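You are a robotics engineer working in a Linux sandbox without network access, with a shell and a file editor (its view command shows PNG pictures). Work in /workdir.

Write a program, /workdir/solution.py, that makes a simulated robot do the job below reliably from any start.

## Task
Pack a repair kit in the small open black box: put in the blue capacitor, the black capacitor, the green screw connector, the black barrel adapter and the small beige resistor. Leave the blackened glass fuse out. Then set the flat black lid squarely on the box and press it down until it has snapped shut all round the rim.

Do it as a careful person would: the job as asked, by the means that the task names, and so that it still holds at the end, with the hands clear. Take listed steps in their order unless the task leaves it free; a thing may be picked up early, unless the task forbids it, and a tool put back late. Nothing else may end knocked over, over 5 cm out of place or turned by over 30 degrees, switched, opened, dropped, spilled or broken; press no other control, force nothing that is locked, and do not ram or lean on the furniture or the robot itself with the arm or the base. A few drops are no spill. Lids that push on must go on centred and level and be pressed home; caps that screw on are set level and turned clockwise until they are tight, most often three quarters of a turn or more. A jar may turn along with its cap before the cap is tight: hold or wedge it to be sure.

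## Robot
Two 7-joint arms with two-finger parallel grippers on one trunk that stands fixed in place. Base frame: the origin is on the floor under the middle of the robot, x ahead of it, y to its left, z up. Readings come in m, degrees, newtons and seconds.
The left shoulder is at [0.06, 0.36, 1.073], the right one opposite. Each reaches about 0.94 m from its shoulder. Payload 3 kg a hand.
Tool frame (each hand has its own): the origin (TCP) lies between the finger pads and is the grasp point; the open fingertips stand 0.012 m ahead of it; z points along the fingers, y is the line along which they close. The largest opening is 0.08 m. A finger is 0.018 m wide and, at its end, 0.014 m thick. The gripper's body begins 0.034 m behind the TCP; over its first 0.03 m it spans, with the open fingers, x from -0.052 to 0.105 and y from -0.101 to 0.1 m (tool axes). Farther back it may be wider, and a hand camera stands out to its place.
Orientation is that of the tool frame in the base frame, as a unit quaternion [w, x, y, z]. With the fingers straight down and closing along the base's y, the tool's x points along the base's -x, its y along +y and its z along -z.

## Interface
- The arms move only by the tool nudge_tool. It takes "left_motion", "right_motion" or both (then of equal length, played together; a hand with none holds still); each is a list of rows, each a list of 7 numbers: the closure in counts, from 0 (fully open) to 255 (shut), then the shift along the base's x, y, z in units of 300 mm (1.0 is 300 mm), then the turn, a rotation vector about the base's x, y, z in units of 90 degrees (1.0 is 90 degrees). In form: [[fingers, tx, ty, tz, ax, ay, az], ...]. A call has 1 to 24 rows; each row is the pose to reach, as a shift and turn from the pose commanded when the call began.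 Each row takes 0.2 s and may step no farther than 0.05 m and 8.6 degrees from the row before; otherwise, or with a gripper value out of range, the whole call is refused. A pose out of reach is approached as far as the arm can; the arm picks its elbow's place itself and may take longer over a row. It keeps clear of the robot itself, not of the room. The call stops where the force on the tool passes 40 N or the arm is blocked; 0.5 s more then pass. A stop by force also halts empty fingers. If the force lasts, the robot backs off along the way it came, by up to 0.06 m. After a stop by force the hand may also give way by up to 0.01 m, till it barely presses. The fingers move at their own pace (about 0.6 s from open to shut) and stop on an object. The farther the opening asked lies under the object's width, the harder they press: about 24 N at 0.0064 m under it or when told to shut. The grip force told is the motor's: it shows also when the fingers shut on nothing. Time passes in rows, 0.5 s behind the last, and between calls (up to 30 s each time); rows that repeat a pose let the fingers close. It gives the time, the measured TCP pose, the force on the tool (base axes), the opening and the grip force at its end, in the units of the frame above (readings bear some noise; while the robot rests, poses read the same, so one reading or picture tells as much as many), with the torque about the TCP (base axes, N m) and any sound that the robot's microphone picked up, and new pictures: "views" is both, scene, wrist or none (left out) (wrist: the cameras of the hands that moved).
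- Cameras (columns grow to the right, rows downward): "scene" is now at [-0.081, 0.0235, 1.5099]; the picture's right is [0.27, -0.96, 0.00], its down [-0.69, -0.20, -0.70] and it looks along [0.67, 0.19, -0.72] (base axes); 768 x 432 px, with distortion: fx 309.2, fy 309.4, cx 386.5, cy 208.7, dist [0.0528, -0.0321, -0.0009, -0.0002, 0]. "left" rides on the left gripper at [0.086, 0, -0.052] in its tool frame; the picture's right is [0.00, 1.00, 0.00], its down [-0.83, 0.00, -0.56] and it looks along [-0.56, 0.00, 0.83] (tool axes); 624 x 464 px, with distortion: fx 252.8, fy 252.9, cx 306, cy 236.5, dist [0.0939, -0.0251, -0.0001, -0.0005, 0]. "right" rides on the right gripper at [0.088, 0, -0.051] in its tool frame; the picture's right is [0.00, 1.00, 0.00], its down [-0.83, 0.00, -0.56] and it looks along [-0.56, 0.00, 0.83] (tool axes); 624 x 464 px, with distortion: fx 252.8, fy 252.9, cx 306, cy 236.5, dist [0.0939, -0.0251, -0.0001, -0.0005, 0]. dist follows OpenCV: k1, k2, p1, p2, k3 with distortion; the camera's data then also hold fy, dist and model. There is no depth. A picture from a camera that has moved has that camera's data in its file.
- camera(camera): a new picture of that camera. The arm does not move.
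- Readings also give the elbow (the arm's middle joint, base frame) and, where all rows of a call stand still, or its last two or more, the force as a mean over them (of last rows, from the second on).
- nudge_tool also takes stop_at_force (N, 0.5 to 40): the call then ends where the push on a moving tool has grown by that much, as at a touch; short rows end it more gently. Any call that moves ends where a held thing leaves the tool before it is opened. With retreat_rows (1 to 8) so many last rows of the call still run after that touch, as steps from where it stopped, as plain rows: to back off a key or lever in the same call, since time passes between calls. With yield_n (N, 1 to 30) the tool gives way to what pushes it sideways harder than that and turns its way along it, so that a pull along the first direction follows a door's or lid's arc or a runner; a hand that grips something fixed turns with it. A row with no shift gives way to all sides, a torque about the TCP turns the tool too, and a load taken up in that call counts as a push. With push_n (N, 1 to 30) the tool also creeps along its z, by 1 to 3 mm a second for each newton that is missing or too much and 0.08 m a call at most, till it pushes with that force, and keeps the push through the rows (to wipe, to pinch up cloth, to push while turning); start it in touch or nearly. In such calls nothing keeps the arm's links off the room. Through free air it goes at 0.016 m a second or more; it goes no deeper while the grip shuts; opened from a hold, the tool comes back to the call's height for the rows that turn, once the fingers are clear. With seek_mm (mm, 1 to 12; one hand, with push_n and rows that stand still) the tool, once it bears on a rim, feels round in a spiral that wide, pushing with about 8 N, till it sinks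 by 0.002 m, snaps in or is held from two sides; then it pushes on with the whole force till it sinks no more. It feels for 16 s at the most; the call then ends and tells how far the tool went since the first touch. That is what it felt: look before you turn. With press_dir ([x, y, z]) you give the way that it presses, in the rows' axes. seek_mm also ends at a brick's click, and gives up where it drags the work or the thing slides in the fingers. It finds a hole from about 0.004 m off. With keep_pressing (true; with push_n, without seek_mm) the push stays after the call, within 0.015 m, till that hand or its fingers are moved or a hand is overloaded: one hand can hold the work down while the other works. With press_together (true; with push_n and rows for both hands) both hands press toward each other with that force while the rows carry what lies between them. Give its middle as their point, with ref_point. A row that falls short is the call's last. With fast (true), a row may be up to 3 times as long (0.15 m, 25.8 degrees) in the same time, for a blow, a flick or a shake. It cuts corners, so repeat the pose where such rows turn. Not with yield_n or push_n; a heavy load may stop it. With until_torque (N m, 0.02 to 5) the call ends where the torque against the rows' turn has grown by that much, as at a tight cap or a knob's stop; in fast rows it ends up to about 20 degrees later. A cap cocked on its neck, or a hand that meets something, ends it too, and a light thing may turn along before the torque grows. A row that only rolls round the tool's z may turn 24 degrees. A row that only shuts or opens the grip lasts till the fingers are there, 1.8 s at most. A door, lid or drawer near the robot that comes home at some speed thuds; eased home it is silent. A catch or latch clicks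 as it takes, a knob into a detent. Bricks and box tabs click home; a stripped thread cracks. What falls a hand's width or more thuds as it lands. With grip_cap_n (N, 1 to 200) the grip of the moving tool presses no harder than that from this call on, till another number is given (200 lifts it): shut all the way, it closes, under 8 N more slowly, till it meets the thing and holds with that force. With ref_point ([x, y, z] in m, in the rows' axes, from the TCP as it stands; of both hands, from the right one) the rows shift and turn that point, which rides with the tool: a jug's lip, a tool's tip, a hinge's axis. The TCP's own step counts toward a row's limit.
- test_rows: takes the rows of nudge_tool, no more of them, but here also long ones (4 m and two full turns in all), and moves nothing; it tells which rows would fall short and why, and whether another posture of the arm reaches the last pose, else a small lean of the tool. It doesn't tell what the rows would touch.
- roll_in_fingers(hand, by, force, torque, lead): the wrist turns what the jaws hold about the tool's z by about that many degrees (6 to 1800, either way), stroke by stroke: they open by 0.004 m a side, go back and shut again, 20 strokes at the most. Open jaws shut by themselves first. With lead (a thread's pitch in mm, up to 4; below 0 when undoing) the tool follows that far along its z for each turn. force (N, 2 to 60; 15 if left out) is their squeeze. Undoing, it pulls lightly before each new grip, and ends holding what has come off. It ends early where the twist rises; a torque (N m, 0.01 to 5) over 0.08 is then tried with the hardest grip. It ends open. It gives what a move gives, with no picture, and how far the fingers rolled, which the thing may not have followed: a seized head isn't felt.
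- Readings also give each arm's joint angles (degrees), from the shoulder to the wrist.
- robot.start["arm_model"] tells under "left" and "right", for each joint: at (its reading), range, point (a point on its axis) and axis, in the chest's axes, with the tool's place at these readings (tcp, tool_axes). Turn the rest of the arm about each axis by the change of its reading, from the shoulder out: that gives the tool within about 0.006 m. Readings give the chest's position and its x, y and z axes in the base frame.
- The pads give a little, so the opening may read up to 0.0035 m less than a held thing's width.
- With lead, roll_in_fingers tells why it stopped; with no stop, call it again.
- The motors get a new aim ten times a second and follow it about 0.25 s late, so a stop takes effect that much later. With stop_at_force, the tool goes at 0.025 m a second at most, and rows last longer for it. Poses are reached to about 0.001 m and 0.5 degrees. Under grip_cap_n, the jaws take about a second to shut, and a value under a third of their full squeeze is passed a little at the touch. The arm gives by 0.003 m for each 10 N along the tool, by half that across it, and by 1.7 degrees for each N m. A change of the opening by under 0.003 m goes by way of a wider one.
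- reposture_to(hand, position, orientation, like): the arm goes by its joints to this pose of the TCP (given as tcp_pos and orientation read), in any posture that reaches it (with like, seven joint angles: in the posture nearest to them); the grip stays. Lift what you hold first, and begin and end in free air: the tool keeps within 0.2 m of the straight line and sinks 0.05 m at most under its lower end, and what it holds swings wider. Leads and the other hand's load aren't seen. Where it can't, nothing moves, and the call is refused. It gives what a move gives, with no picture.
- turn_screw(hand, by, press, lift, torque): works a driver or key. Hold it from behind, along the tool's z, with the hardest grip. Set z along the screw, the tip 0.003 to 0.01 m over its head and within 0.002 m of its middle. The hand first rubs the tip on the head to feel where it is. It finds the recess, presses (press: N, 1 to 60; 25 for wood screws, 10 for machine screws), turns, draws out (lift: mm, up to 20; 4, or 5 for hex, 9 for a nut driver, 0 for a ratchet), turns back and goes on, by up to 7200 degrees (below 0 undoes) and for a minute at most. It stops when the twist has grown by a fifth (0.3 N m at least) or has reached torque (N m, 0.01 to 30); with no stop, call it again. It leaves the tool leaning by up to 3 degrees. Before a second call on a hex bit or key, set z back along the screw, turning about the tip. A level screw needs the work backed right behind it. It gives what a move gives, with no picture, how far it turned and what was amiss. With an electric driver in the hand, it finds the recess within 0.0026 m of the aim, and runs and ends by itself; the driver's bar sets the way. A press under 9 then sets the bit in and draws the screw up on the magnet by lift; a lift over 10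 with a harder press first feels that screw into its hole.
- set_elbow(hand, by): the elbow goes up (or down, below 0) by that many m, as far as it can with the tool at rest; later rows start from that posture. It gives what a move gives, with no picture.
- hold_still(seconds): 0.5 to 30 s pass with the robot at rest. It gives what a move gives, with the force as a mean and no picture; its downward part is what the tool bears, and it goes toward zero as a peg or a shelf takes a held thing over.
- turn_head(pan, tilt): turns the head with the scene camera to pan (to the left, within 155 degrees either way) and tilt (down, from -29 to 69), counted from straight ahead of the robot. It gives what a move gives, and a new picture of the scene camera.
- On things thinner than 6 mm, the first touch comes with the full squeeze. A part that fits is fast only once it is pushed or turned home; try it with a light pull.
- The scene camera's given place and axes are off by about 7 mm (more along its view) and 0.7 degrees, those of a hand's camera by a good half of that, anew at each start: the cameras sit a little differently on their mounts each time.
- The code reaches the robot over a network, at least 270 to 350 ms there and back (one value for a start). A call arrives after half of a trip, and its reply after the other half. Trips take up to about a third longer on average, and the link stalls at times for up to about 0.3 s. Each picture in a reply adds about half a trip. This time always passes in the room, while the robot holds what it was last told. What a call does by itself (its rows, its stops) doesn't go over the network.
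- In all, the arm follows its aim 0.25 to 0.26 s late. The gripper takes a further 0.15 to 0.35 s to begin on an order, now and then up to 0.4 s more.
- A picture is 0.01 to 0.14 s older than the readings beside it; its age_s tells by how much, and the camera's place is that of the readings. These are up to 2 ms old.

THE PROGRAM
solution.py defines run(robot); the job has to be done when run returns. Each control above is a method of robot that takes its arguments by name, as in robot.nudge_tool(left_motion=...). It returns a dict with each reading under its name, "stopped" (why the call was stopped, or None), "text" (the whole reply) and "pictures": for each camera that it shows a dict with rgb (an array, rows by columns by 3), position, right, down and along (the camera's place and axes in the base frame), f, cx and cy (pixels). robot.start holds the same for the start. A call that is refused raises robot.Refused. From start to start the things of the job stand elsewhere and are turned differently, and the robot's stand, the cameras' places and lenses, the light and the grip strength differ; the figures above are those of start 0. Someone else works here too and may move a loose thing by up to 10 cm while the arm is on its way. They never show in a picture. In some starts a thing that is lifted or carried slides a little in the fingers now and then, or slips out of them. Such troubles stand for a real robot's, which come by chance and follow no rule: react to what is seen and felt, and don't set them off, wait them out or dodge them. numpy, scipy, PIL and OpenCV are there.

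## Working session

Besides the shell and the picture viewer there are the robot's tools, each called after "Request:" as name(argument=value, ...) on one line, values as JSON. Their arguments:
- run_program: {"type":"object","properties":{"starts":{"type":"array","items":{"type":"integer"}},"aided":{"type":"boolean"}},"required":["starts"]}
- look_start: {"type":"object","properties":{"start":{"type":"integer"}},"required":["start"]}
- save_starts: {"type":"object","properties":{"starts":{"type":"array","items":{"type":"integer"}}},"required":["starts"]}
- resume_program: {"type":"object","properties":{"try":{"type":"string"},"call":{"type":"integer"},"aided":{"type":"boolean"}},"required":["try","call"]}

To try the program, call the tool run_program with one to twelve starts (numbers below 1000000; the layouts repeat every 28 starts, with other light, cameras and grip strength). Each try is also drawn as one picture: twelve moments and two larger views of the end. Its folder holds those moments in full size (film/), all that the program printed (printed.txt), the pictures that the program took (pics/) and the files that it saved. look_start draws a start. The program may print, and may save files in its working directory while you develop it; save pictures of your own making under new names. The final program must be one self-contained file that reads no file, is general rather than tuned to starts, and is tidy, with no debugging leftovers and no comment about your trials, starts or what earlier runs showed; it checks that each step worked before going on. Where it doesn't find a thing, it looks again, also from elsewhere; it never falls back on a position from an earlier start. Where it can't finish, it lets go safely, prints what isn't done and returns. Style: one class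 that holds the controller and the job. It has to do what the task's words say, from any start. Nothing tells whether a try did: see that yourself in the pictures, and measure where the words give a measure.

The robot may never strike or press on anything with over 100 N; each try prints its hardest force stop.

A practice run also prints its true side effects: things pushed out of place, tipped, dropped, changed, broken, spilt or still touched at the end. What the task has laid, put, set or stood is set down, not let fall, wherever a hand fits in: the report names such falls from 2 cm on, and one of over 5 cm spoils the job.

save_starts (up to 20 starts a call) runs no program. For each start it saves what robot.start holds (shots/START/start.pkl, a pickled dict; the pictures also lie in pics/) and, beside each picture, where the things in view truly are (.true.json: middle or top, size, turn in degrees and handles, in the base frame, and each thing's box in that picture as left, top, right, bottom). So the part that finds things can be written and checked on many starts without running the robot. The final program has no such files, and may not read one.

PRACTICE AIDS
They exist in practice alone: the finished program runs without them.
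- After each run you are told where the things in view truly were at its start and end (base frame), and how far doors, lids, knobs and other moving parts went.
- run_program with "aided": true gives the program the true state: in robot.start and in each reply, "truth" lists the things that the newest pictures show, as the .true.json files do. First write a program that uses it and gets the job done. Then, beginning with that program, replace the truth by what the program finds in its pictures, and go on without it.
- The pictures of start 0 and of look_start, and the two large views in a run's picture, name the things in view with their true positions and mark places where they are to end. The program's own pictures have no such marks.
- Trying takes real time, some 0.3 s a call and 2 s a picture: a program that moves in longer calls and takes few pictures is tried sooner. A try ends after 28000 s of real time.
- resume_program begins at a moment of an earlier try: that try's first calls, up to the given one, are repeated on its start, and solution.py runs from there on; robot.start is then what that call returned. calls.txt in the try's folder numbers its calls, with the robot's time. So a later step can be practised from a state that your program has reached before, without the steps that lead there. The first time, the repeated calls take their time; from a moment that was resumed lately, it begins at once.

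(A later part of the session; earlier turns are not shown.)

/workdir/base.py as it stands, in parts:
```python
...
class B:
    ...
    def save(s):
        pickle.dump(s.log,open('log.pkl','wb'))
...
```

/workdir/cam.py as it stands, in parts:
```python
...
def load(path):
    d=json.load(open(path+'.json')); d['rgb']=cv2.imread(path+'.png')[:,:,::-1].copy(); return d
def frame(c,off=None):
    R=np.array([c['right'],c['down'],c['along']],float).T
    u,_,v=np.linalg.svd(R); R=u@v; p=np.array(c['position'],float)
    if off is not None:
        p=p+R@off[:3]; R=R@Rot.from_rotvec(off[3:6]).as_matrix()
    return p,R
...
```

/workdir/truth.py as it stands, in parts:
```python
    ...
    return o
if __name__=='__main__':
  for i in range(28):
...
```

Request:
run_program(starts=[1,3,5,7,8,11,13,16,24,26], aided=true)

```text
start 1: the program ran to its end; ended at 51 s after 30 calls; force stops 0; side effects: none; picture: runs/008_start1/film.png
truly, at the start (base frame, m): capacitor middle [0.7, 0.137, 0.748], turned 0.0 degrees; project box middle [0.867, 0.095, 0.756], turned -82.0 degrees; capacitor middle [0.79, 0.138, 0.748], turned 0.0 degrees; screw connector middle [0.549, 0.25, 0.745], turned 162.0 degrees; barrel adapter middle [0.66, -0.088, 0.746], turned 0.0 degrees; small resistor middle [0.629, 0.113, 0.744], turned 150.0 degrees; project box lid middle [0.75, -0.17, 0.744], turned 0.0 degrees; blackened fuse middle [0.88, -0.08, 0.743], turned 0.0 degrees; microfibre cloth middle [0.761, 0.471, 0.743]
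truly, at the end (base frame, m): capacitor middle [0.7, 0.137, 0.748], turned 0.0 degrees; project box middle [0.867, 0.095, 0.756], turned -82.0 degrees; capacitor middle [0.79, 0.138, 0.748], turned 0.0 degrees; screw connector middle [0.549, 0.25, 0.745], turned 162.0 degrees; barrel adapter middle [0.66, -0.088, 0.746], turned 0.0 degrees; small resistor middle [0.629, 0.113, 0.744], turned 150.0 degrees; blackened fuse middle [0.88, -0.08, 0.743], turned 0.0 degrees; project box lid middle [0.75, -0.17, 0.744], turned 0.0 degrees; microfibre cloth middle [0.761, 0.471, 0.743]

start 3: the program ran to its end; ended at 49 s after 30 calls; force stops 0; side effects: none; picture: runs/008_start3/film.png
truly, at the start (base frame, m): capacitor middle [0.7, 0.087, 0.748], turned 0.0 degrees; project box middle [0.617, 0.059, 0.756], turned -21.0 degrees; capacitor middle [0.79, 0.088, 0.748], turned 0.0 degrees; screw connector middle [0.689, 0.213, 0.745], turned 52.0 degrees; barrel adapter middle [0.66, -0.138, 0.746], turned 0.0 degrees; small resistor middle [0.815, 0.169, 0.744], turned -100.0 degrees; project box lid middle [0.75, -0.22, 0.744], turned 0.0 degrees; microfibre cloth middle [0.761, 0.421, 0.743]; blackened fuse middle [0.88, -0.13, 0.743], turned 0.0 degrees
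truly, at the end (base frame, m): capacitor middle [0.7, 0.087, 0.748], turned 0.0 degrees; project box middle [0.617, 0.059, 0.756], turned -21.0 degrees; capacitor middle [0.79, 0.088, 0.748], turned 0.0 degrees; screw connector middle [0.689, 0.213, 0.745], turned 52.0 degrees; barrel adapter middle [0.66, -0.138, 0.746], turned 0.0 degrees; small resistor middle [0.815, 0.169, 0.744], turned -100.0 degrees; project box lid middle [0.75, -0.22, 0.744], turned 0.0 degrees; blackened fuse middle [0.88, -0.13, 0.743], turned 0.0 degrees; microfibre cloth middle [0.761, 0.421, 0.743]

start 5: the program ran to its end; ended at 51 s after 30 calls; force stops 0; side effects: none; picture: runs/008_start5/film.png
truly, at the start (base frame, m): capacitor middle [0.7, 0.187, 0.748], turned 0.0 degrees; project box middle [0.676, 0.267, 0.756], turned 170.0 degrees; capacitor middle [0.79, 0.188, 0.748], turned 0.0 degrees; screw connector middle [0.531, 0.088, 0.745], turned 79.0 degrees; barrel adapter middle [0.66, -0.038, 0.746], turned 0.0 degrees; small resistor middle [0.866, 0.203, 0.744], turned 119.0 degrees; project box lid middle [0.75, -0.12, 0.744], turned 0.0 degrees
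truly, at the end (base frame, m): capacitor middle [0.7, 0.187, 0.748], turned 0.0 degrees; project box middle [0.676, 0.267, 0.756], turned 170.0 degrees; capacitor middle [0.79, 0.188, 0.748], turned 0.0 degrees; screw connector middle [0.531, 0.088, 0.745], turned 79.0 degrees; barrel adapter middle [0.66, -0.038, 0.746], turned 0.0 degrees; small resistor middle [0.866, 0.203, 0.744], turned 119.0 degrees; microfibre cloth middle [0.761, 0.521, 0.743]; blackened fuse middle [0.88, -0.03, 0.743], turned 0.0 degrees; project box lid middle [0.75, -0.12, 0.744], turned 0.0 degrees

start 7: the program ran to its end; ended at 50 s after 30 calls; force stops 0; side effects: none; picture: runs/008_start7/film.png
truly, at the start (base frame, m): capacitor middle [0.7, 0.187, 0.748], turned 0.0 degrees; project box middle [0.804, 0.011, 0.756], turned -115.0 degrees; capacitor middle [0.79, 0.188, 0.748], turned 0.0 degrees; screw connector middle [0.706, -0.03, 0.745], turned -178.0 degrees; barrel adapter middle [0.66, -0.038, 0.746], turned 0.0 degrees; small resistor middle [0.921, 0.259, 0.744], turned 166.0 degrees; project box lid middle [0.75, -0.12, 0.744], turned 0.0 degrees; blackened fuse middle [0.88, -0.03, 0.743], turned 0.0 degrees
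truly, at the end (base frame, m): capacitor middle [0.7, 0.187, 0.748], turned 0.0 degrees; project box middle [0.804, 0.011, 0.756], turned -115.0 degrees; capacitor middle [0.79, 0.188, 0.748], turned 0.0 degrees; screw connector middle [0.706, -0.03, 0.745], turned -178.0 degrees; barrel adapter middle [0.66, -0.038, 0.746], turned 0.0 degrees; blackened fuse middle [0.88, -0.03, 0.743], turned 0.0 degrees; project box lid middle [0.75, -0.12, 0.744], turned 0.0 degrees

start 8: the program ran to its end; ended at 52 s after 30 calls; force stops 0; side effects: none; picture: runs/008_start8/film.png
truly, at the start (base frame, m): capacitor middle [0.7, 0.137, 0.748], turned 0.0 degrees; project box middle [0.583, -0.014, 0.756], turned 111.0 degrees; capacitor middle [0.79, 0.138, 0.748], turned 0.0 degrees; screw connector middle [0.631, 0.119, 0.745], turned 49.0 degrees; barrel adapter middle [0.66, -0.088, 0.746], turned 0.0 degrees; small resistor middle [0.741, 0.286, 0.744], turned 13.0 degrees; project box lid middle [0.75, -0.17, 0.744], turned 0.0 degrees; blackened fuse middle [0.88, -0.08, 0.743], turned 0.0 degrees; microfibre cloth middle [0.761, 0.471, 0.743]
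truly, at the end (base frame, m): capacitor middle [0.7, 0.137, 0.748], turned 0.0 degrees; project box middle [0.583, -0.014, 0.756], turned 111.0 degrees; capacitor middle [0.79, 0.138, 0.748], turned 0.0 degrees; screw connector middle [0.631, 0.119, 0.745], turned 49.0 degrees; barrel adapter middle [0.66, -0.088, 0.746], turned 0.0 degrees; project box lid middle [0.75, -0.17, 0.744], turned 0.0 degrees; blackened fuse middle [0.88, -0.08, 0.743], turned 0.0 degrees

start 11: the program ran to its end; ended at 52 s after 30 calls; force stops 0; side effects: none; picture: runs/008_start11/film.png
truly, at the start (base frame, m): capacitor middle [0.7, 0.137, 0.748], turned 0.0 degrees; project box middle [0.801, 0.018, 0.756], turned -41.0 degrees; capacitor middle [0.79, 0.138, 0.748], turned 0.0 degrees; screw connector middle [0.53, 0.224, 0.745], turned -70.0 degrees; barrel adapter middle [0.66, -0.088, 0.746], turned 0.0 degrees; small resistor middle [0.709, 0.19, 0.744], turned 48.0 degrees; project box lid middle [0.75, -0.17, 0.744], turned 0.0 degrees; microfibre cloth middle [0.761, 0.471, 0.743]
truly, at the end (base frame, m): capacitor middle [0.7, 0.137, 0.748], turned 0.0 degrees; project box middle [0.801, 0.018, 0.756], turned -41.0 degrees; capacitor middle [0.79, 0.138, 0.748], turned 0.0 degrees; screw connector middle [0.53, 0.224, 0.745], turned -70.0 degrees; barrel adapter middle [0.66, -0.088, 0.746], turned 0.0 degrees; small resistor middle [0.709, 0.19, 0.744], turned 48.0 degrees; blackened fuse middle [0.88, -0.08, 0.743], turned 0.0 degrees; project box lid middle [0.75, -0.17, 0.744], turned 0.0 degrees

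start 13: the program ran to its end; ended at 48 s after 30 calls; force stops 0; side effects: none; picture: runs/008_start13/film.png
truly, at the start (base frame, m): capacitor middle [0.7, 0.087, 0.748], turned 0.0 degrees; project box middle [0.749, 0.005, 0.756], turned -157.0 degrees; capacitor middle [0.79, 0.088, 0.748], turned 0.0 degrees; screw connector middle [0.872, 0.109, 0.745], turned 36.0 degrees; barrel adapter middle [0.66, -0.138, 0.746], turned 0.0 degrees; small resistor middle [0.594, 0.217, 0.744], turned 57.0 degrees; microfibre cloth middle [0.761, 0.421, 0.743]; project box lid middle [0.75, -0.22, 0.744], turned 0.0 degrees
truly, at the end (base frame, m): capacitor middle [0.7, 0.087, 0.748], turned 0.0 degrees; project box middle [0.749, 0.005, 0.756], turned -157.0 degrees; capacitor middle [0.79, 0.088, 0.748], turned 0.0 degrees; screw connector middle [0.872, 0.109, 0.745], turned 36.0 degrees; barrel adapter middle [0.66, -0.138, 0.746], turned 0.0 degrees; small resistor middle [0.594, 0.217, 0.744], turned 57.0 degrees; blackened fuse middle [0.88, -0.13, 0.743], turned 0.0 degrees; project box lid middle [0.75, -0.22, 0.744], turned 0.0 degrees; microfibre cloth middle [0.761, 0.421, 0.743]

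start 16: the program ran to its end; ended at 52 s after 30 calls; force stops 0; side effects: none; picture: runs/008_start16/film.png
truly, at the start (base frame, m): capacitor middle [0.7, 0.137, 0.748], turned 0.0 degrees; project box middle [0.745, -0.064, 0.756], turned -130.0 degrees; capacitor middle [0.79, 0.138, 0.748], turned 0.0 degrees; screw connector middle [0.593, 0.242, 0.745], turned -117.0 degrees; barrel adapter middle [0.66, -0.088, 0.746], turned 0.0 degrees; small resistor middle [0.716, 0.248, 0.744], turned 135.0 degrees; project box lid middle [0.75, -0.17, 0.744], turned 0.0 degrees
truly, at the end (base frame, m): capacitor middle [0.7, 0.137, 0.748], turned 0.0 degrees; project box middle [0.745, -0.064, 0.756], turned -130.0 degrees; capacitor middle [0.79, 0.138, 0.748], turned 0.0 degrees; screw connector middle [0.593, 0.242, 0.745], turned -117.0 degrees; barrel adapter middle [0.66, -0.088, 0.746], turned 0.0 degrees; small resistor middle [0.716, 0.248, 0.744], turned 135.0 degrees; project box lid middle [0.75, -0.17, 0.744], turned 0.0 degrees; blackened fuse middle [0.88, -0.08, 0.743], turned 0.0 degrees

start 24: the program ran to its end; ended at 51 s after 30 calls; force stops 0; side effects: none; picture: runs/008_start24/film.png
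truly, at the start (base frame, m): capacitor middle [0.75, 0.187, 0.748], turned 0.0 degrees; project box middle [0.615, -0.053, 0.756], turned -145.0 degrees; capacitor middle [0.84, 0.188, 0.748], turned 0.0 degrees; screw connector middle [0.594, 0.267, 0.745], turned -63.0 degrees; barrel adapter middle [0.71, -0.038, 0.746], turned 0.0 degrees; small resistor middle [0.95, 0.249, 0.744], turned 130.0 degrees; project box lid middle [0.8, -0.12, 0.744], turned 0.0 degrees; blackened fuse middle [0.93, -0.03, 0.743], turned 0.0 degrees
truly, at the end (base frame, m): capacitor middle [0.75, 0.187, 0.748], turned 0.0 degrees; project box middle [0.622, -0.103, 0.756], turned -145.0 degrees; capacitor middle [0.84, 0.188, 0.748], turned 0.0 degrees; screw connector middle [0.594, 0.267, 0.745], turned -63.0 degrees; barrel adapter middle [0.71, -0.038, 0.746], turned 0.0 degrees; project box lid middle [0.8, -0.12, 0.744], turned 0.0 degrees; blackened fuse middle [0.93, -0.03, 0.743], turned 0.0 degrees

start 26: the program ran to its end; ended at 49 s after 30 calls; force stops 0; side effects: none; picture: runs/008_start26/film.png
truly, at the start (base frame, m): capacitor middle [0.75, 0.087, 0.748], turned 0.0 degrees; project box middle [0.719, 0.176, 0.756], turned -150.0 degrees; capacitor middle [0.84, 0.088, 0.748], turned 0.0 degrees; screw connector middle [0.828, 0.04, 0.745], turned 30.0 degrees; barrel adapter middle [0.71, -0.138, 0.746], turned 0.0 degrees; small resistor middle [0.761, 0.02, 0.744], turned -174.0 degrees; project box lid middle [0.8, -0.22, 0.744], turned 0.0 degrees; blackened fuse middle [0.93, -0.13, 0.743], turned 0.0 degrees
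truly, at the end (base frame, m): capacitor middle [0.75, 0.087, 0.748], turned 0.0 degrees; project box middle [0.719, 0.176, 0.756], turned -150.0 degrees; capacitor middle [0.84, 0.088, 0.748], turned 0.0 degrees; screw connector middle [0.828, 0.04, 0.745], turned 30.0 degrees; barrel adapter middle [0.71, -0.138, 0.746], turned 0.0 degrees; small resistor middle [0.761, 0.02, 0.744], turned -174.0 degrees; microfibre cloth middle [0.811, 0.421, 0.743]; blackened fuse middle [0.93, -0.13, 0.743], turned 0.0 degrees; project box lid middle [0.8, -0.22, 0.744], turned 0.0 degrees
```

```bash
cd /workdir; python3 - <<'E'
import pickle,cv2,numpy as np
ims=[]
for s in (1,5,8,11,16,24):
    L=pickle.load(open(f'runs/008_start{s}/log.pkl','rb'))
    for r in L:
        if r['tag']=='survey': ims.append(r['pic']['rgb'][:,:,::-1])
ims=[cv2.resize(i,(468,348),interpolation=cv2.INTER_AREA) for i in ims]
cv2.imwrite('tmp/a.png',np.vstack([np.hstack(ims[r:r+4]) for r in range(0,12,4)]))
E
```

```text
(no output)
```

View /workdir/tmp/a.png

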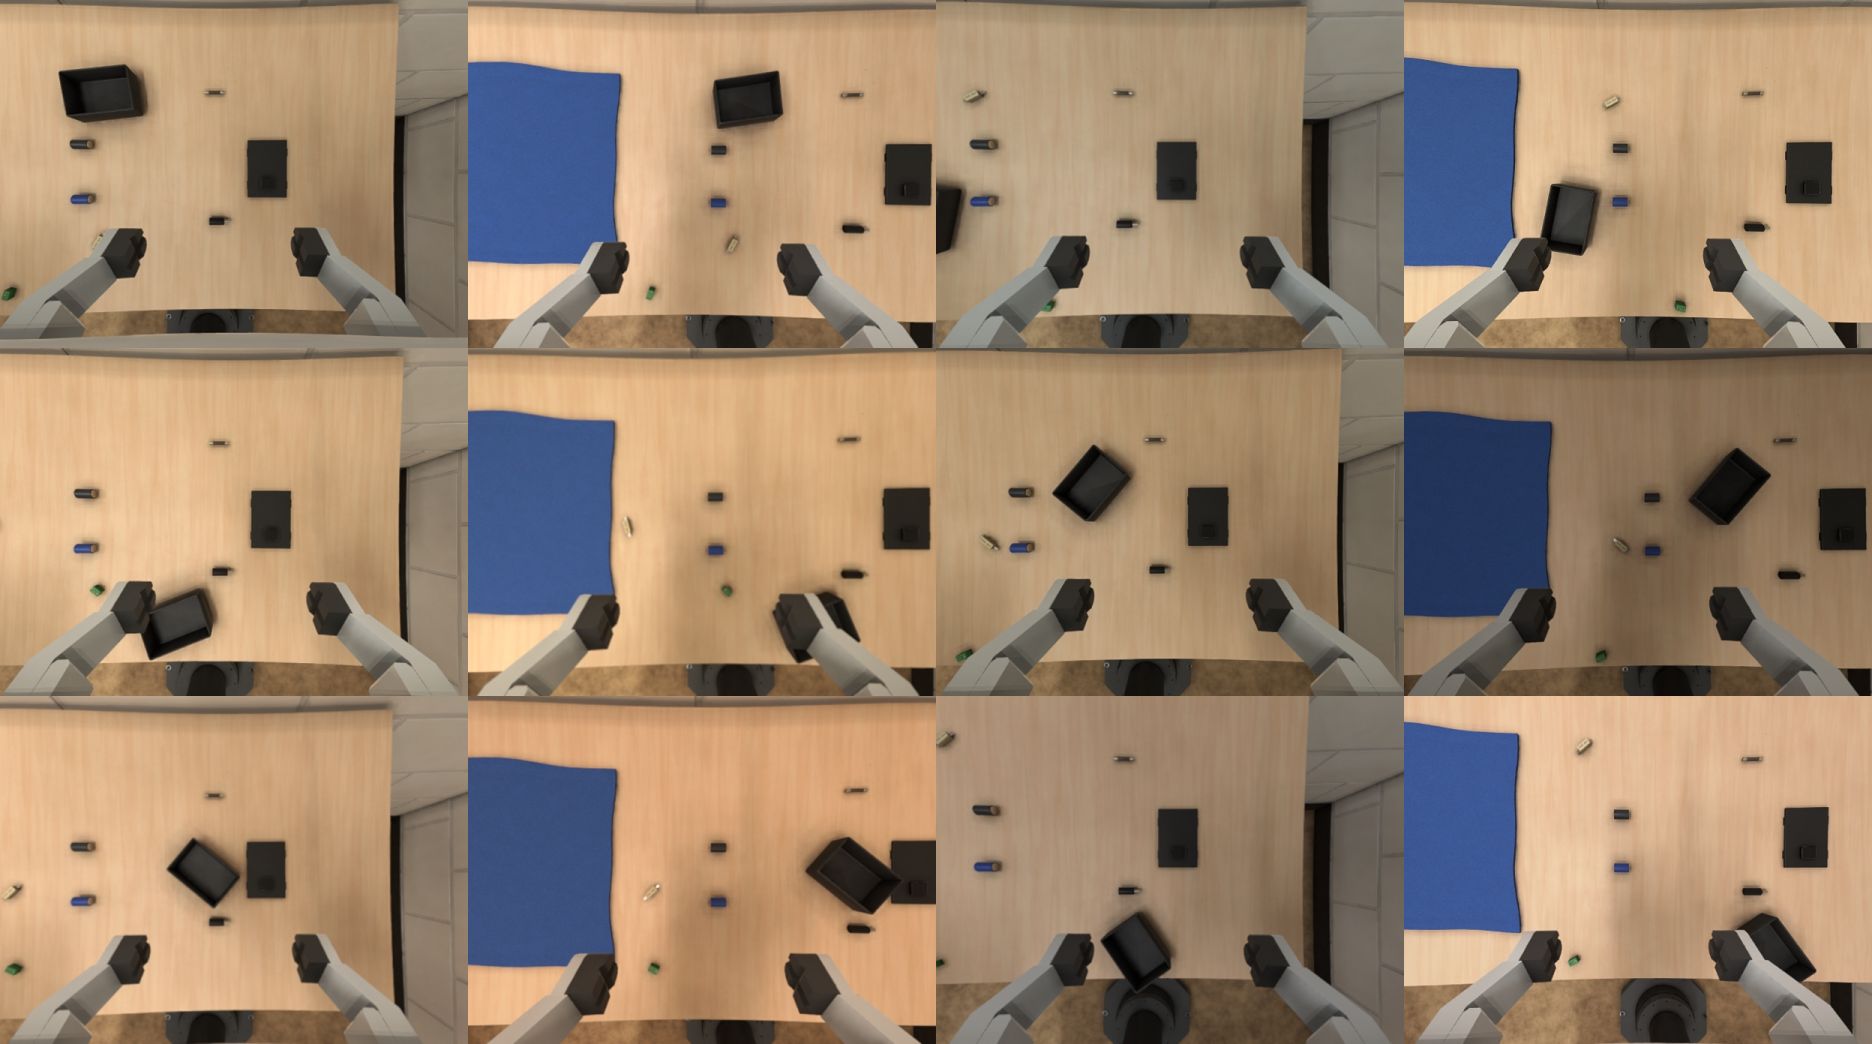

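```bash
cd /workdir; mkdir -p src; cat > src/10_geo.py <<'E'
    # ------------------------------------------------------------------ geometry

    @staticmethod
    def turn(yaw, pitch=0.0, roll=0.0):
        """Rotation matrix from degrees about z, then the new y, then the new x."""
        return Rotation.from_euler("ZYX", [yaw, pitch, roll], degrees=True).as_matrix()

    @staticmethod
    def cuboid(xs, ys, zs):
        """All combinations of the given coordinates, as points."""
        return np.array(list(product(xs, ys, zs)), float)

    @staticmethod
    def project(view, points):
        """Pixels of base-frame points."""
        q = (points - view.eye) @ view.axes
        n = q[..., :2] / np.maximum(q[..., 2:], 1e-3)
        k1, k2, p1, p2, k3 = view.dist
        r2 = np.minimum((n * n).sum(-1, keepdims=True), 2.6)
        n = (n * (1 + r2 * (k1 + r2 * (k2 + r2 * k3)) + 2 * (n @ [p2, p1])[..., None])
             + r2 * [p2, p1])
        return n * view.lens.diagonal()[:2] + view.lens[:2, 2]

    @staticmethod
    def unproject(view, pixels, z):
        """Points at height z that the pixels show."""
        flat = np.asarray(pixels, float).reshape(-1, 1, 2)
        n = cv2.undistortPoints(flat, view.lens, view.dist)[:, 0]
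        rays = np.c_[n, np.ones(len(n))] @ view.axes.T
        return view.eye + rays * ((z - view.eye[2]) / np.minimum(rays[:, 2:], -1e-3))

    @staticmethod
    def outline(view, points, spacing=0.003):
        """Points along the outline of a convex body as a view sees it, and their directions."""
        q = (points - view.eye) @ view.axes
        flat = q[:, :2] / np.maximum(q[:, 2:], 1e-3)
        ring = points[cv2.convexHull(flat.astype(np.float32), returnPoints=False)[:, 0]]
        spots, ways = [], []
        for a, b in zip(ring, np.roll(ring, -1, 0)):
            length = np.linalg.norm(b - a)
            count = max(1, round(length / spacing))
            spots.append(a + np.outer((np.arange(count) + 0.5) / count, b - a))
            ways.append(np.tile((b - a) / length, (count, 1)))
        return np.vstack(spots), np.vstack(ways)

    def silhouette(self, view, points, grow=0):
        """Mask of the pixels that a convex body covers, grown by some pixels."""
        mask = np.zeros(view.grey.shape, np.uint8)
        if ((points - view.eye) @ view.axes[:, 2]).min() > 0.005:
            ring = self.project(view, np.vstack([self.outline(view, points)[0]]))
            ring = np.round(np.clip(ring, -2000, 2000) * 16).astype(np.int32)
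            cv2.fillPoly(mask, [ring], 1, shift=4)
            if grow:
                cv2.polylines(mask, [ring], True, 1, 2 * grow, shift=4)
        return mask > 0

    @staticmethod
    def sample(image, pixels, outside=0.0):
        """Values of a picture at fractional pixels."""
        return ndimage.map_coordinates(image.astype(np.float32, copy=False),
                                       np.moveaxis(pixels[..., ::-1], -1, 0), order=1, cval=outside)

    def edges(self, view, points, reach, spacing):
        """Look across a dark body's expected outline for its edge in the picture.

        Gives the outline points that are in plain view, their outward directions in the
        picture, the edge pixels, and which of those are true edges.
        """
        spots, ways = self.outline(view, points, spacing)
        at = self.project(view, spots)
        along = self.project(view, spots + 1e-4 * ways) - at
        out = along[:, ::-1] * [1, -1] / (np.linalg.norm(along, axis=1, keepdims=True) + 1e-12)
        clear = self.sample(view.hidden, at, 1.0) + self.sample(view.hidden, at + 3 * out, 1.0) == 0
        spots, at, out = spots[clear], at[clear], out[clear]
        steps = np.arange(-reach - 2.5, reach + 2.6, 0.5)
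        line = self.sample(view.grey, at[:, None] + steps[:, None] * out[:, None], np.nan)
        rise = np.nan_to_num(line[:, 6:-4] - line[:, 4:-6])
        leaves_dark = line[:, :-10] < 0.6 * line[:, 10:]
        peak = np.argmax(rise * leaves_dark, 1).clip(1, rise.shape[1] - 2)
        rows = np.arange(len(at))
        a, b, c = rise[rows, peak - 1], rise[rows, peak], rise[rows, peak + 1]
        shift = steps[peak + 5] + 0.25 * np.clip((a - c) / np.minimum(a - 2 * b + c, -1e-6), -2, 2)
        found = at + shift[:, None] * out
        true = (leaves_dark[rows, peak] & (line[rows, peak + 10] > 0.45 * view.bright)
                & (self.sample(view.hidden, found, 1.0) == 0))
        return spots, out, found, true

    def align(self, sights, pivot, freedom, reaches=(12, 6, 3, 2), spacing=0.003):
        """Move dark convex bodies as one until their outlines lie on the edges seen.

        sights: pairs of a view and a body's corners. freedom: how far the shift (m) and the
        turn about the pivot (rad) may be expected to go. Gives the turn, the shift and, for
        each sight, whether each visible outline point lies on an edge.
        """
        def moved(points, x):
            return Rotation.from_rotvec(x[3:]).apply(points - pivot) + pivot + x[:3]

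        freedom = np.maximum(freedom, 1e-7)
        x, hits = np.zeros(6), []
        for reach in reaches:
            seen = []
            for view, body in sights:
                spots, out, found, true = self.edges(view, moved(body, x), reach, spacing)
                spots = Rotation.from_rotvec(-x[3:]).apply(spots - pivot - x[:3]) + pivot
                seen.append((view, spots, out, found, true))

            def gaps(y):
                return np.concatenate([((self.project(v, moved(s, y)) - f) * o).sum(1)
                                       for v, s, o, f, _ in seen])

            true = np.concatenate([s[4] for s in seen])
            gap = gaps(x)
            slope = np.array([gaps(x + 1e-6 * e) - gap for e in np.eye(6)]).T * 1e6 * freedom
            step = np.zeros(6)
            for _ in range(8):
                weight = 2 * true / (1 + ((gap + slope @ step) / (0.25 * reach)) ** 2)
                step = -np.linalg.solve(slope.T * weight @ slope + np.eye(6),
                                        slope.T * weight @ gap + x / freedom)
            x = x + step * freedom
            hits = true & (np.abs(gap + slope @ step) < 1.3)
        return Rotation.from_rotvec(x[3:]).as_matrix(), x[:3], hits

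E
cat > cal1.py <<'E'
import numpy as np,cv2,pickle,glob
from itertools import product
from types import SimpleNamespace as NS
from scipy import ndimage
from scipy.spatial.transform import Rotation
from scipy.optimize import least_squares
exec('class G:\n'+open('src/10_geo.py').read()); g=G()
def mk(r):
    p=r['pic']; A=np.array([p['right'],p['down'],p['along']]).T; u,_,v=np.linalg.svd(A)
    grey=cv2.GaussianBlur(p['rgb'].astype(np.float32).mean(2),(0,0),0.7)
    q=r['quat']; hid=np.zeros(grey.shape,bool); hid[:3]=hid[-3:]=True; hid[:,:3]=hid[:,-3:]=True
    return NS(eye=np.array(p['position']),axes=u@v,lens=np.array([[p['f'],0,p['cx']],[0,p['fy'],p['cy']],[0,0,1]]),dist=np.array(p['dist']),grey=grey,hidden=hid,bright=np.median(grey[:300]),
      R=Rotation.from_quat([q[1],q[2],q[3],q[0]]).as_matrix(),p=np.array(r['pos']),w=r['width'])
def off(v,x): 
    w=NS(**vars(v)); w.eye=v.eye+v.axes@x[:3]; w.axes=v.axes@Rotation.from_rotvec(x[3:6]).as_matrix(); return w
if __name__=='__main__':
  out=[]
  for d in sorted(glob.glob('runs/008_*')):
    L=[r for r in pickle.load(open(d+'/log.pkl','rb')) if r['tag']=='lid' or (r['tag']=='survey' and r['hand']=='right')]
    c=np.array([t for t in L[1]['truth'] if t['name']=='project box lid'][0]['centre'])*[1,1,0]
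    V=[mk(r) for r in L]
    lid=g.cuboid((-.05,.05),(-.034,.034),(.74,.7442))+c
    obs=[]
    for v in V:
        R,t,h=g.align([(v,lid)],c+[0,0,.742],np.array([.01,.01,.01,.02,.02,.05]),reaches=(16,8,4,2))
        piv=c+[0,0,.742]; s,o,f,tr=g.edges(v,(lid-piv)@R.T+piv+t,2,0.002)
        s=(s-piv-t)@R+piv; k=tr&~((abs(abs(s[:,0]-c[0])-.03)<.009)&(abs(s[:,1]-c[1])>.033))&((abs(s[:,0]-c[0])<.047)|(abs(s[:,1]-c[1])<.031))
        obs.append((v,s[k],o[k],f[k]))
    def res(x,parts=False):
        r=[((g.project(off(v,x),s+np.sign(s-c-[0,0,.742])*[x[6],x[7],0]+[x[8],x[9],0])-f)*o).sum(1) for v,s,o,f in obs]
        return r if parts else np.concatenate(r)
    x=least_squares(res,np.zeros(10),x_scale=0.001,loss='soft_l1',f_scale=0.3).x
    print(d[-7:],np.round(x[:3]*1000,1),np.round(np.degrees(x[3:6]),2),'size',np.round(x[6:8]*1000,2),'pos',np.round(x[8:]*1000,2),[round(float(np.std(r)),2) for r in res(x,True)])
    out.append((d,x))
  pickle.dump(out,open('tmp/cal.pkl','wb'))
E
python3 cal1.py
```

```text
_start1 [ 5.1  4.4 -4.4] [-0.33  0.33  0.04] size [-0.39 -0.25] pos [-0.5  -0.76] [0.19, 0.25, 0.54, 0.24, 0.17]
start11 [-1.7  4.1  0.5] [-0.31 -0.19  0.12] size [-0.24 -0.24] pos [-0.9  -0.13] [0.17, 0.33, 0.33, 0.22, 0.3]
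start13 [ -1.8   1.7 -14.5] [-0.15  0.03 -0.15] size [-0.37 -0.32] pos [-0.49 -0.67] [0.32, 0.28, 0.33, 0.25, 0.25]
start16 [ 3.8 -2.1 -6.8] [-0.22  0.45 -0.15] size [-0.49 -0.38] pos [-0.5  -0.62] [0.24, 0.32, 0.36, 0.23, 0.16]
start24 [-2.5 -0.  -1.2] [-0.33  0.29 -0.49] size [-0.15 -0.2 ] pos [0.02 0.62] [0.24, 0.38, 0.39, 0.32, 0.3]
start26 [-1.8 -1.6 -9.2] [-0.31  0.16 -0.19] size [-0.74 -0.5 ] pos [ 0.7  -0.28] [0.29, 0.3, 0.5, 0.23, 0.19]
_start3 [ 2.5 -2.8  5.3] [-0.29 -0.08 -0.75] size [-0.38 -0.34] pos [0.87 0.14] [0.21, 0.3, 0.43, 0.28, 0.19]
_start5 [-0.5  1.6 -1. ] [ 0.04  0.47 -0.5 ] size [-0.27 -0.26] pos [-0.61  0.13] [0.29, 0.29, 0.4, 0.22, 0.25]
_start7 [2.9 1.1 3.3] [0.33 0.66 0.54] size [-0.4  -0.25] pos [-0.75  0.3 ] [0.2, 0.31, 0.56, 0.38, 0.24]
_start8 [-0.5  3.   0.4] [ 0.04 -0.16 -0.3 ] size [-0.59 -0.42] pos [-0.09 -0.81] [0.18, 0.19, 0.34, 0.23, 0.22]
```

```bash
cd /workdir; sed -e 's/w.axes=v.axes@Rotation.from_rotvec(x\[3:6\]).as_matrix(); return w/w.axes=v.axes@Rotation.from_rotvec(x[3:6]).as_matrix(); w.lens=v.lens+np.array([[x[10]*253,0,x[11]*253],[0,x[10]*253,x[12]*253],[0,0,0]]); return w/; s/np.zeros(10)/np.zeros(13)/; s/np.round(x\[8:\]\*1000,2)/np.round(x[8:10]*1000,2),"f%",np.round(x[10]*100,2),"c",np.round(x[11:]*253,1)/; s/tmp\/cal.pkl/tmp\/cal2.pkl/' cal1.py > tmp/c.py; python3 tmp/c.py
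```

```text
_start1 [ 5.1  4.3 -4.5] [-0.56  0.68  0.07] size [-0.35 -0.24] pos [-0.51 -0.77] f% -0.08 c [1.6 1.1] [0.17, 0.24, 0.48, 0.25, 0.18]
start11 [-1.6  4.2  1. ] [-0.47 -0.81  0.1 ] size [-0.45 -0.37] pos [-0.85 -0.11] f% 0.0 c [-3.   0.9] [0.18, 0.3, 0.31, 0.22, 0.26]
start13 [ -1.8   1.8 -14. ] [-0.45 -0.08 -0.12] size [-0.43 -0.36] pos [-0.46 -0.67] f% -0.25 c [-0.5  1.5] [0.31, 0.27, 0.32, 0.25, 0.27]
start16 [ 3.9 -2.2 -6.2] [-0.4   0.35 -0.14] size [-0.47 -0.37] pos [-0.49 -0.63] f% -0.44 c [-0.3  0.7] [0.25, 0.31, 0.34, 0.23, 0.18]
start24 [-2.3 -0.2 -0.2] [-0.7  -0.23 -0.52] size [-0.18 -0.22] pos [0.07 0.62] f% -0.71 c [-2.2  1.5] [0.2, 0.33, 0.35, 0.3, 0.35]
start26 [-1.6 -1.6 -7.8] [-0.66  0.01 -0.15] size [-0.83 -0.56] pos [ 0.71 -0.29] f% -0.78 c [-0.4  1.6] [0.29, 0.28, 0.51, 0.22, 0.2]
_start3 [ 2.7 -3.   6.2] [-0.38 -0.31 -0.76] size [-0.33 -0.32] pos [0.87 0.12] f% -0.78 c [-0.6  0.2] [0.24, 0.28, 0.37, 0.27, 0.2]
_start5 [-0.5  1.7 -0.8] [-0.23  0.5  -0.49] size [-0.36 -0.31] pos [-0.59  0.13] f% 0.03 c [0.2 1.4] [0.24, 0.29, 0.41, 0.22, 0.26]
_start7 [3.1 1.3 3.1] [ 0.03 -0.22  0.45] size [-0.75 -0.44] pos [-0.66  0.31] f% 0.82 c [-3.9  1.7] [0.17, 0.3, 0.61, 0.27, 0.23]
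_start8 [-0.6  3.2  0.1] [-0.04 -0.15 -0.29] size [-0.73 -0.5 ] pos [-0.07 -0.8 ] f% 0.5 c [-0.3  0.6] [0.15, 0.2, 0.39, 0.21, 0.19]
```

```bash
cd /workdir; cat > cal2.py <<'E'
from cal1 import *
C=pickle.load(open('tmp/cal.pkl','rb'))
def pads(v,m): return [g.cuboid((m[0],m[1]),(s*(v.w/2+m[2]),s*(v.w/2+m[3])),(m[4],m[5]))@v.R.T+v.p for s in (1,-1)]
data=[]
for d,x in C:
    L=[r for r in pickle.load(open(d+'/log.pkl','rb')) if r['tag']=='lid']
    data.append(([mk(r) for r in L],x,np.array([t for t in L[1]['truth'] if t['name']=='project box lid'][0]['centre'])*[1,1,0]))
m=np.array([-.009,.009,0,.010,-.009,.012])
for it,reach in enumerate((8,5,3,2,2)):
    J=[];r=[]
    for V,x,c in data:
        v=off(V[2],x)
        for k in (0,1):
            P=pads(v,m)[k]; s,o,f,t=g.edges(v,P,reach,0.0007)
            loc=(s-v.p)@v.R; sg=(1,-1)[k]
            a=(loc[:,0]-m[0])/(m[1]-m[0]); b=(sg*loc[:,1]-v.w/2-m[2])/(m[3]-m[2]); cc=(loc[:,2]-m[4])/(m[5]-m[4])
            def e(m2): 
                q=np.c_[m2[0]+a*(m2[1]-m2[0]),sg*(v.w/2+m2[2]+b*(m2[3]-m2[2])),m2[4]+cc*(m2[5]-m2[4])]@v.R.T+v.p
                return ((g.project(v,q)-f)*o).sum(1)[t]
            r.append(e(m)); J.append(np.array([(e(m+1e-6*q)-e(m))*1e6 for q in np.eye(6)]).T)
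    r=np.concatenate(r); J=np.vstack(J)
    m=m+least_squares(lambda d:np.r_[r+J@d,d/0.0003],np.zeros(6),x_scale=1e-3,loss='cauchy',f_scale=0.7).x
    print(np.round(m*1000,2),np.median(abs(r)),len(r))
def padcal(v):
    R,t,h=g.align([(v,P) for P in pads(v,m)],v.eye,np.array([.005]*3+[.004]*3),reaches=(24,16,10,6,3,2,2),spacing=0.0007)
    return np.r_[-t@R@v.axes, Rotation.from_matrix(v.axes.T@R.T@v.axes).as_rotvec()],h.mean()
for V,x,c in data:
    y,h=padcal(V[2]); s=f'{np.round((y-x[:6])[:3]*1000,1)} {np.round(np.degrees((y-x[:6])[3:]),2)} {h:.2f} '
    lid=g.cuboid((-.0497,.0497),(-.0337,.0337),(.74,.7442))+c+[x[8],x[9],0]
    for v in V:
        R,t,h=g.align([(off(v,y),lid)],c+[0,0,.742],np.array([.01,.01,0,0,0,.05]))
        s+=f'({t[0]*1000:.1f},{t[1]*1000:.1f},{np.degrees(R[1,0]):.1f}) '
    print(s)
V,x,c=data[0]; v=off(V[2],x); im=np.dstack([v.grey]*3).astype(np.uint8); im=cv2.resize(im,None,fx=4,fy=4)
for P in pads(v,m):
    for q in g.project(v,g.outline(v,P,0.0007)[0]): cv2.circle(im,tuple(np.round(q*4+1.5).astype(int)),1,(0,0,255),-1)
cv2.imwrite('tmp/a.png',im[1130:1560,350:1950])
E
python3 cal2.py
```

```text
[-6.1   8.26 -0.65  9.97 -7.95  9.29] 2.704027518607621 2043
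[-6.15  8.24 -0.67 10.05 -7.8   9.29] 1.0251985536800674 1992
[-6.1   8.13 -0.67 10.14 -7.87  9.34] 1.0020024499319282 1887
[-6.1   8.06 -0.66 10.19 -7.87  9.38] 0.9807804319946751 1845
[-6.13  8.03 -0.64 10.21 -7.85  9.41] 0.9801488602463141 1842
[0.9 0.8 0.4] [ 0.33 -0.29  0.21] 0.68 (-0.2,-0.2,-0.2) (0.0,-0.4,-0.2) (0.3,0.2,-0.1) (-0.3,-0.0,-0.2) 
[-0.1  1.3  0.2] [0.31 0.09 0.13] 0.70 (-0.4,0.0,-0.1) (-0.3,0.7,-0.2) (0.6,0.1,-0.1) (0.2,-0.0,-0.1) 
[1.1 0.5 0.2] [ 0.11 -0.    0.37] 0.74 (-0.2,-1.1,-0.2) (-1.1,0.5,-0.1) (0.5,1.1,-0.2) (0.1,1.3,-0.1) 
[ 1.   0.9 -0.2] [ 0.14 -0.31  0.33] 0.70 (-0.6,-0.1,-0.3) (-0.1,0.7,-0.4) (0.8,0.1,-0.4) (0.4,-0.0,-0.4) 
[-0.2  0.3  0.2] [ 0.25 -0.37  0.35] 0.71 (0.5,1.2,-0.5) (1.1,-0.4,-0.5) (-0.2,-1.2,-0.5) (-0.8,-1.3,-0.5) 
[ 0.5 -0.3 -1.5] [ 0.3  -0.25  0.43] 0.71 (1.2,0.3,-0.4) (0.2,-2.1,-0.4) (-0.9,-0.2,-0.4) (-1.6,-0.3,-0.4) 
[ 0.2 -0.3 -0.7] [ 0.18 -0.03  0.32] 0.71 (0.9,-0.0,-0.2) (-0.3,-1.0,-0.1) (-0.8,-0.0,-0.2) (-1.1,0.3,-0.2) 
[ 0.8 -0.1  0.5] [-0.07 -0.45  0.3 ] 0.73 (-0.1,0.3,-0.4) (0.5,0.3,-0.3) (0.2,-0.4,-0.4) (0.2,-0.5,-0.4) 
[ 0.4 -0.2 -0.2] [-0.32 -0.35 -0.07] 0.66 (-0.4,0.5,-0.0) (0.3,0.5,-0.1) (0.8,-0.5,-0.1) (0.8,-0.9,-0.1) 
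[ 0.4 -0.2 -0.4] [-0.05  0.01  0.22] 0.70 (0.0,-0.4,-0.2) (-0.5,-0.3,-0.2) (0.1,0.5,-0.1) (-0.1,0.6,-0.1) 
```

View /workdir/tmp/a.png

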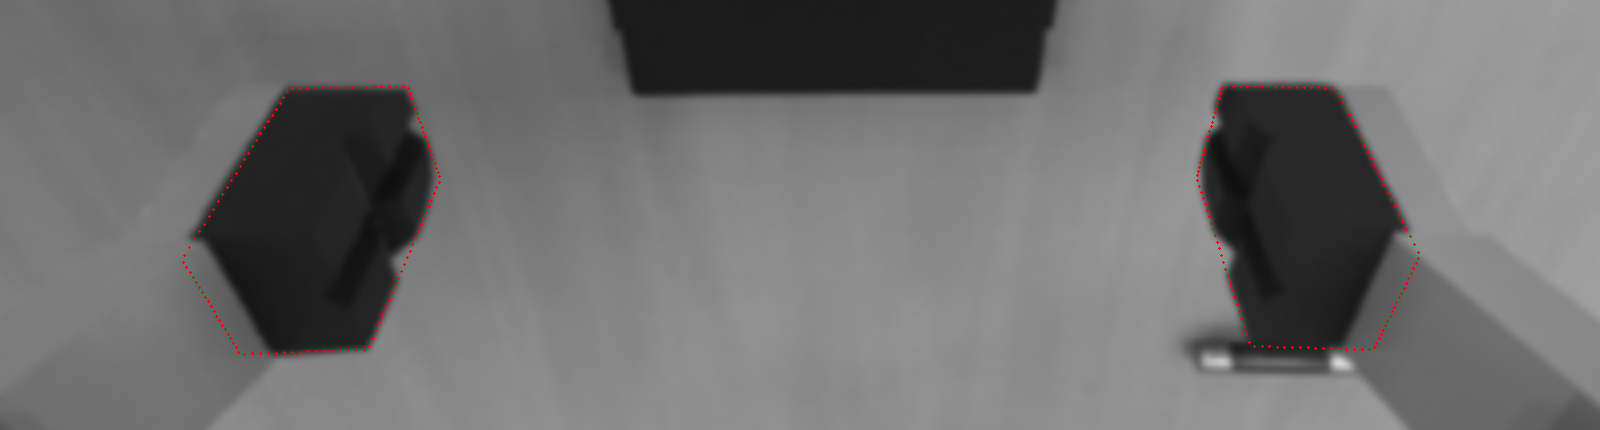

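```bash
cd /workdir; cat > cal3.py <<'E'
from cal1 import *
C=pickle.load(open('tmp/cal.pkl','rb'))
def pads(v,m): return [((m[k]+[0,v.w/2,0])*[1,s,1])@v.R.T+v.p for k,s in enumerate((1,-1))]
data=[]
for d,x in C:
    L=[r for r in pickle.load(open(d+'/log.pkl','rb')) if r['tag'] in ('lid','high','survey') and r['hand']=='right']
    data.append(([mk(r) for r in L],x,np.array([t for t in L[3]['truth'] if t['name']=='project box lid'][0]['centre'])*[1,1,0]))
V,x,c=data[0]; v=off(V[4],x)
px=np.array([[288,88],[408,86],[434,145],[439,195],[396,288],[370,347],[273,351],[194,237]])/4+[87.5-.375,282.5-.375]
xs=[.009,.009,-.004,-.009,-.009,-.009,-.009,.009]
n=cv2.undistortPoints(px.reshape(-1,1,2),v.lens,v.dist)[:,0]; ray=np.c_[n,np.ones(8)]@v.axes.T@v.R; e=(v.eye-v.p)@v.R
m0=e+ray*((np.array(xs)-e[0])/ray[:,0])[:,None]; m0[:,1]=-m0[:,1]-v.w/2; print(np.round(m0*1000,1))
m=np.array([m0,m0])
for reach in (3,2,2,2):
  for k in (0,1):
    J=[];r=[]
    for V,x,c in data:
      for v in V[2:]:
        v=off(v,x); P=pads(v,m)[k]; s,o,f,t=g.edges(v,P,reach,0.0005)
        W=np.zeros((len(s),8)); best=np.full(len(s),9.)
        for i in range(8):
            for j in range(i+1,8):
                d=P[j]-P[i]; a=np.clip((s-P[i])@d/(d@d),0,1); er=np.linalg.norm(P[i]+a[:,None]*d-s,axis=1); b=er<best-1e-9
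                W[b]=0; W[b,i]=1-a[b]; W[b,j]=a[b]; best[b]=er[b]
        def e(dm):
            m2=m.copy(); m2[k,:,1:]+=dm.reshape(8,2); return ((g.project(v,W@pads(v,m2)[k])-f)*o).sum(1)[t]
        r.append(e(np.zeros(16))); J.append(np.array([(e(1e-6*q)-r[-1])*1e6 for q in np.eye(16)]).T)
    r=np.concatenate(r); J=np.vstack(J)
    m[k,:,1:]+=least_squares(lambda d:np.r_[r+J@d,d/0.0001],np.zeros(16),x_scale=1e-3,loss='soft_l1',f_scale=0.7).x.reshape(8,2)
    print(np.median(abs(r)),len(r))
print(np.round(m*1000,1).tolist()); np.save('tmp/pads.npy',m)
def padcal(v,rs):
    R,t,h=g.align([(v,P) for P in pads(v,m)],v.eye,np.array([.005]*3+[rs]*3),reaches=(24,16,10,6,3,2,2),spacing=0.0005)
    return np.r_[-t@R@v.axes, Rotation.from_matrix(v.axes.T@R.T@v.axes).as_rotvec()],h.mean()
for rs in (0.002,0.006):
  E=[]
  for V,x,c in data:
    y,h=padcal(V[4],rs); y2,h2=padcal(V[1],rs); s=f'{np.round((y-x[:6])[:3]*1000,1)} {np.round(np.degrees((y-x[:6])[3:]),2)} {h:.2f} {h2:.2f} {np.round((y-y2)[:3]*1000,1)} '
    lid=g.cuboid((-.0497,.0497),(-.0337,.0337),(.74,.7442))+c+[x[8],x[9],0]
    for v in V[2:]:
        R,t,h=g.align([(off(v,y),lid)],c+[0,0,.742],np.array([.01,.01,0,0,0,.05]))
        s+=f'({t[0]*1000:.1f},{t[1]*1000:.1f},{np.degrees(R[1,0]):.1f}) '; E.append(t[:2])
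    if rs>0.004: print(s)
  print(rs,np.std(E)*1000)
E
python3 cal3.py
```

```text
[[ 9.   9.6  8.6]
 [ 9.  -1.3  8.6]
 [-4.   0.4 11.9]
 [-9.   0.1  9.5]
 [-9.   0.5 -0.5]
 [-9.   0.6 -6.1]
 [-9.   9.1 -6.1]
 [ 9.   9.6 -6.6]]
1.429819263503124 6651
1.419930905075872 6453
1.236016653466284 6478
1.2729740440730766 6477
1.2411717027291926 6555
1.2863384112561627 6560
1.2466391473912246 6577
1.3064005374844105 6571
[[[9.0, 9.7, 9.0], [9.0, -0.8, 9.0], [-4.0, 0.2, 10.8], [-9.0, 0.9, 10.5], [-9.0, 0.9, -0.6], [-9.0, 0.7, -5.9], [-9.0, 8.8, -6.1], [9.0, 9.9, -5.4]], [[9.0, 9.2, 8.9], [9.0, -1.4, 8.7], [-4.0, 0.3, 11.4], [-9.0, 0.5, 10.6], [-9.0, 0.5, -0.5], [-9.0, 0.2, -5.9], [-9.0, 8.4, -6.2], [9.0, 9.4, -5.5]]]
0.002 0.7012162530183964
[0.5 0.9 0.2] [ 0.46 -0.02  0.12] 0.88 0.93 [1.  1.5 0.8] (0.1,-0.6,-0.0) (-0.3,-0.9,0.0) (-0.0,0.5,0.1) (-0.8,0.5,0.0) 
[0.2 1.2 0.3] [ 0.37 -0.01  0.09] 0.91 0.93 [0.6 1.5 0.4] (-0.2,-0.1,-0.1) (-0.4,0.5,-0.2) (0.5,0.2,-0.1) (-0.1,-0.0,-0.1) 
[1.4 0.4 0.2] [ 0.1  -0.09  0.32] 0.94 0.94 [1.3 0.5 0.5] (-0.1,-1.2,-0.1) (-1.2,0.3,-0.1) (0.3,1.2,-0.2) (-0.0,1.3,-0.1) 
[ 0.4  0.6 -0. ] [0.04 0.02 0.15] 0.92 0.93 [0.8 0.6 0.4] (-0.6,-0.5,-0.1) (-0.5,0.7,-0.1) (0.7,0.5,-0.1) (0.5,0.5,-0.1) 
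[-0.2  0.2  0.6] [ 0.26 -0.3   0.19] 0.92 0.93 [-1.8 -0.1  0.3] (0.5,1.1,-0.3) (1.0,-0.9,-0.3) (-0.2,-1.1,-0.3) (-0.9,-1.2,-0.3) 
[ 0.7 -0.6 -1.5] [ 0.24 -0.29  0.4 ] 0.91 0.94 [ 0.6 -1.5 -0.3] (1.2,0.1,-0.4) (-0.0,-2.2,-0.4) (-1.0,-0.0,-0.4) (-1.6,-0.2,-0.4) 
[ 0.4 -0.1 -0.4] [ 0.44 -0.05  0.23] 0.92 0.73 [-0.4 -1.   0. ] (1.1,-0.2,-0.2) (-0.4,-2.0,-0.0) (-1.0,0.1,-0.2) (-1.6,0.4,-0.2) 
[0.2 0.3 0.5] [ 0.25 -0.14  0.08] 0.92 0.92 [-0.2  0.2  0.1] (0.2,0.0,-0.1) (0.2,-0.3,-0.0) (-0.1,-0.2,-0.0) (-0.5,-0.1,-0.0) 
[-0.3  0.2 -0.2] [ 0.04  0.02 -0.3 ] 0.88 0.92 [-0.7  1.   0. ] (0.0,0.3,0.3) (-0.0,-0.0,0.2) (0.4,-0.3,0.3) (-0.1,-0.5,0.3) 
[ 0.7 -0.1 -0.2] [ 0.12 -0.07  0.16] 0.91 0.85 [ 1.2 -0.1 -0. ] (0.2,-0.5,-0.2) (-0.6,-1.1,-0.5) (-0.1,0.6,-0.0) (-0.6,0.5,-0.1) 
0.006 0.7078061899214126
```

```bash
cd /workdir; cat > tmp/c.py <<'E'
import sys; sys.path.insert(0,'.')
from cal1 import *
np.set_printoptions(suppress=True,linewidth=200)
for d in ('runs/008_start1','runs/008_start24'):
  for r in pickle.load(open(d+'/log.pkl','rb'))[:7]:
    v=mk(r); print(np.round((v.eye-v.p)@v.R*1000,2),np.round(Rotation.from_matrix(v.R.T@v.axes).as_euler('xyz',degrees=True),2),r['width'])
L=pickle.load(open('runs/006_start22/log.pkl','rb'))[2:]
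box=g.cuboid((-.0497,.0497),(-.0337,.0337),(.74,.773))@g.turn(23).T+[.707,.191,0]
for h,r in L:
    v=mk(dict(pic=r['pictures'][h],quat=[1,0,0,0],pos=[0,0,0],width=0)); v.hidden[300:,:215]=v.hidden[300:,400:]=True
    R,t,hh=g.align([(v,box)],np.array([.707,.191,.74]),np.array([.01,.01,0,0,0,.05]))
    print(v.eye,np.round(t[:2]*1000,2),round(hh.mean(),2))
E
python3 tmp/c.py
```

```text
[ 86.92   0.67 -52.12] [-34.16  -0.05  90.04] 0.0802
[ 85.68   0.7  -52.01] [-34.23  -0.01  90.14] 0.0802
[ 85.9    0.69 -52.17] [-34.09  -0.02  89.89] 0.0802
[ 86.97   0.06 -51.59] [-34.15   0.02  89.76] 0.0802
[ 87.29  -0.39 -52.03] [-34.25  -0.08  89.7 ] 0.0802
[ 86.71  -0.59 -51.45] [-34.26   0.06  89.99] 0.0802
[ 86.41  -1.35 -52.31] [-34.19   0.05  89.65] 0.0298
[ 85.65   0.43 -51.86] [-34.2   -0.04  90.29] 0.0801
[ 86.24  -0.94 -51.99] [-34.22  -0.04  90.05] 0.0801
[ 86.4   -0.65 -51.2 ] [-34.08  -0.06  90.01] 0.0801
[ 85.58  -0.28 -52.16] [-34.14  -0.08  89.82] 0.0801
[ 86.4    0.63 -52.2 ] [-34.23  -0.01  89.78] 0.0801
[ 86.41   0.95 -51.68] [-34.29  -0.03  90.11] 0.0801
[ 86.57   0.05 -52.01] [-34.12   0.02  89.88] 0.03
[0.621  0.2846 0.9019] [-4.05  2.55] 0.49
[0.621  0.2846 0.9019] [-4.07  2.58] 0.48
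[0.621  0.2846 0.9019] [-4.07  2.57] 0.5
[0.621  0.2846 0.9019] [-4.06  2.58] 0.49
[0.621  0.2846 0.9019] [-4.08  2.56] 0.48
[0.621  0.2846 0.9019] [-4.07  2.57] 0.49
[0.6225 0.2847 0.902 ] [-4.46  2.64] 0.48
[0.6206 0.2855 0.9022] [-3.89  2.66] 0.55
[0.6226 0.285  0.9021] [-4.26  2.66] 0.48
[0.6207 0.2849 0.9021] [-4.04  2.65] 0.5
[0.6217 0.2851 0.902 ] [-4.16  2.63] 0.48
[0.6199 0.285  0.902 ] [-4.11  2.67] 0.52
[0.6228 0.2853 0.9021] [-4.04  2.69] 0.53
[0.6198 0.2851 0.9022] [-4.08  2.66] 0.48
[0.6383 0.2856 0.9019] [-3.97  2.79] 0.49
[0.6193 0.2844 0.9019] [-4.22  2.74] 0.48
[0.639  0.2839 0.9027] [-4.04  3.07] 0.48
[0.6192 0.2846 0.9032] [-4.19  2.75] 0.51
[0.6377 0.284  0.902 ] [-3.71  2.83] 0.53
[0.6181 0.2831 0.9025] [-4.06  2.42] 0.48
[0.6372 0.2829 0.9022] [-3.89  2.89] 0.49
[0.6181 0.2837 0.9024] [-4.18  2.46] 0.48
```

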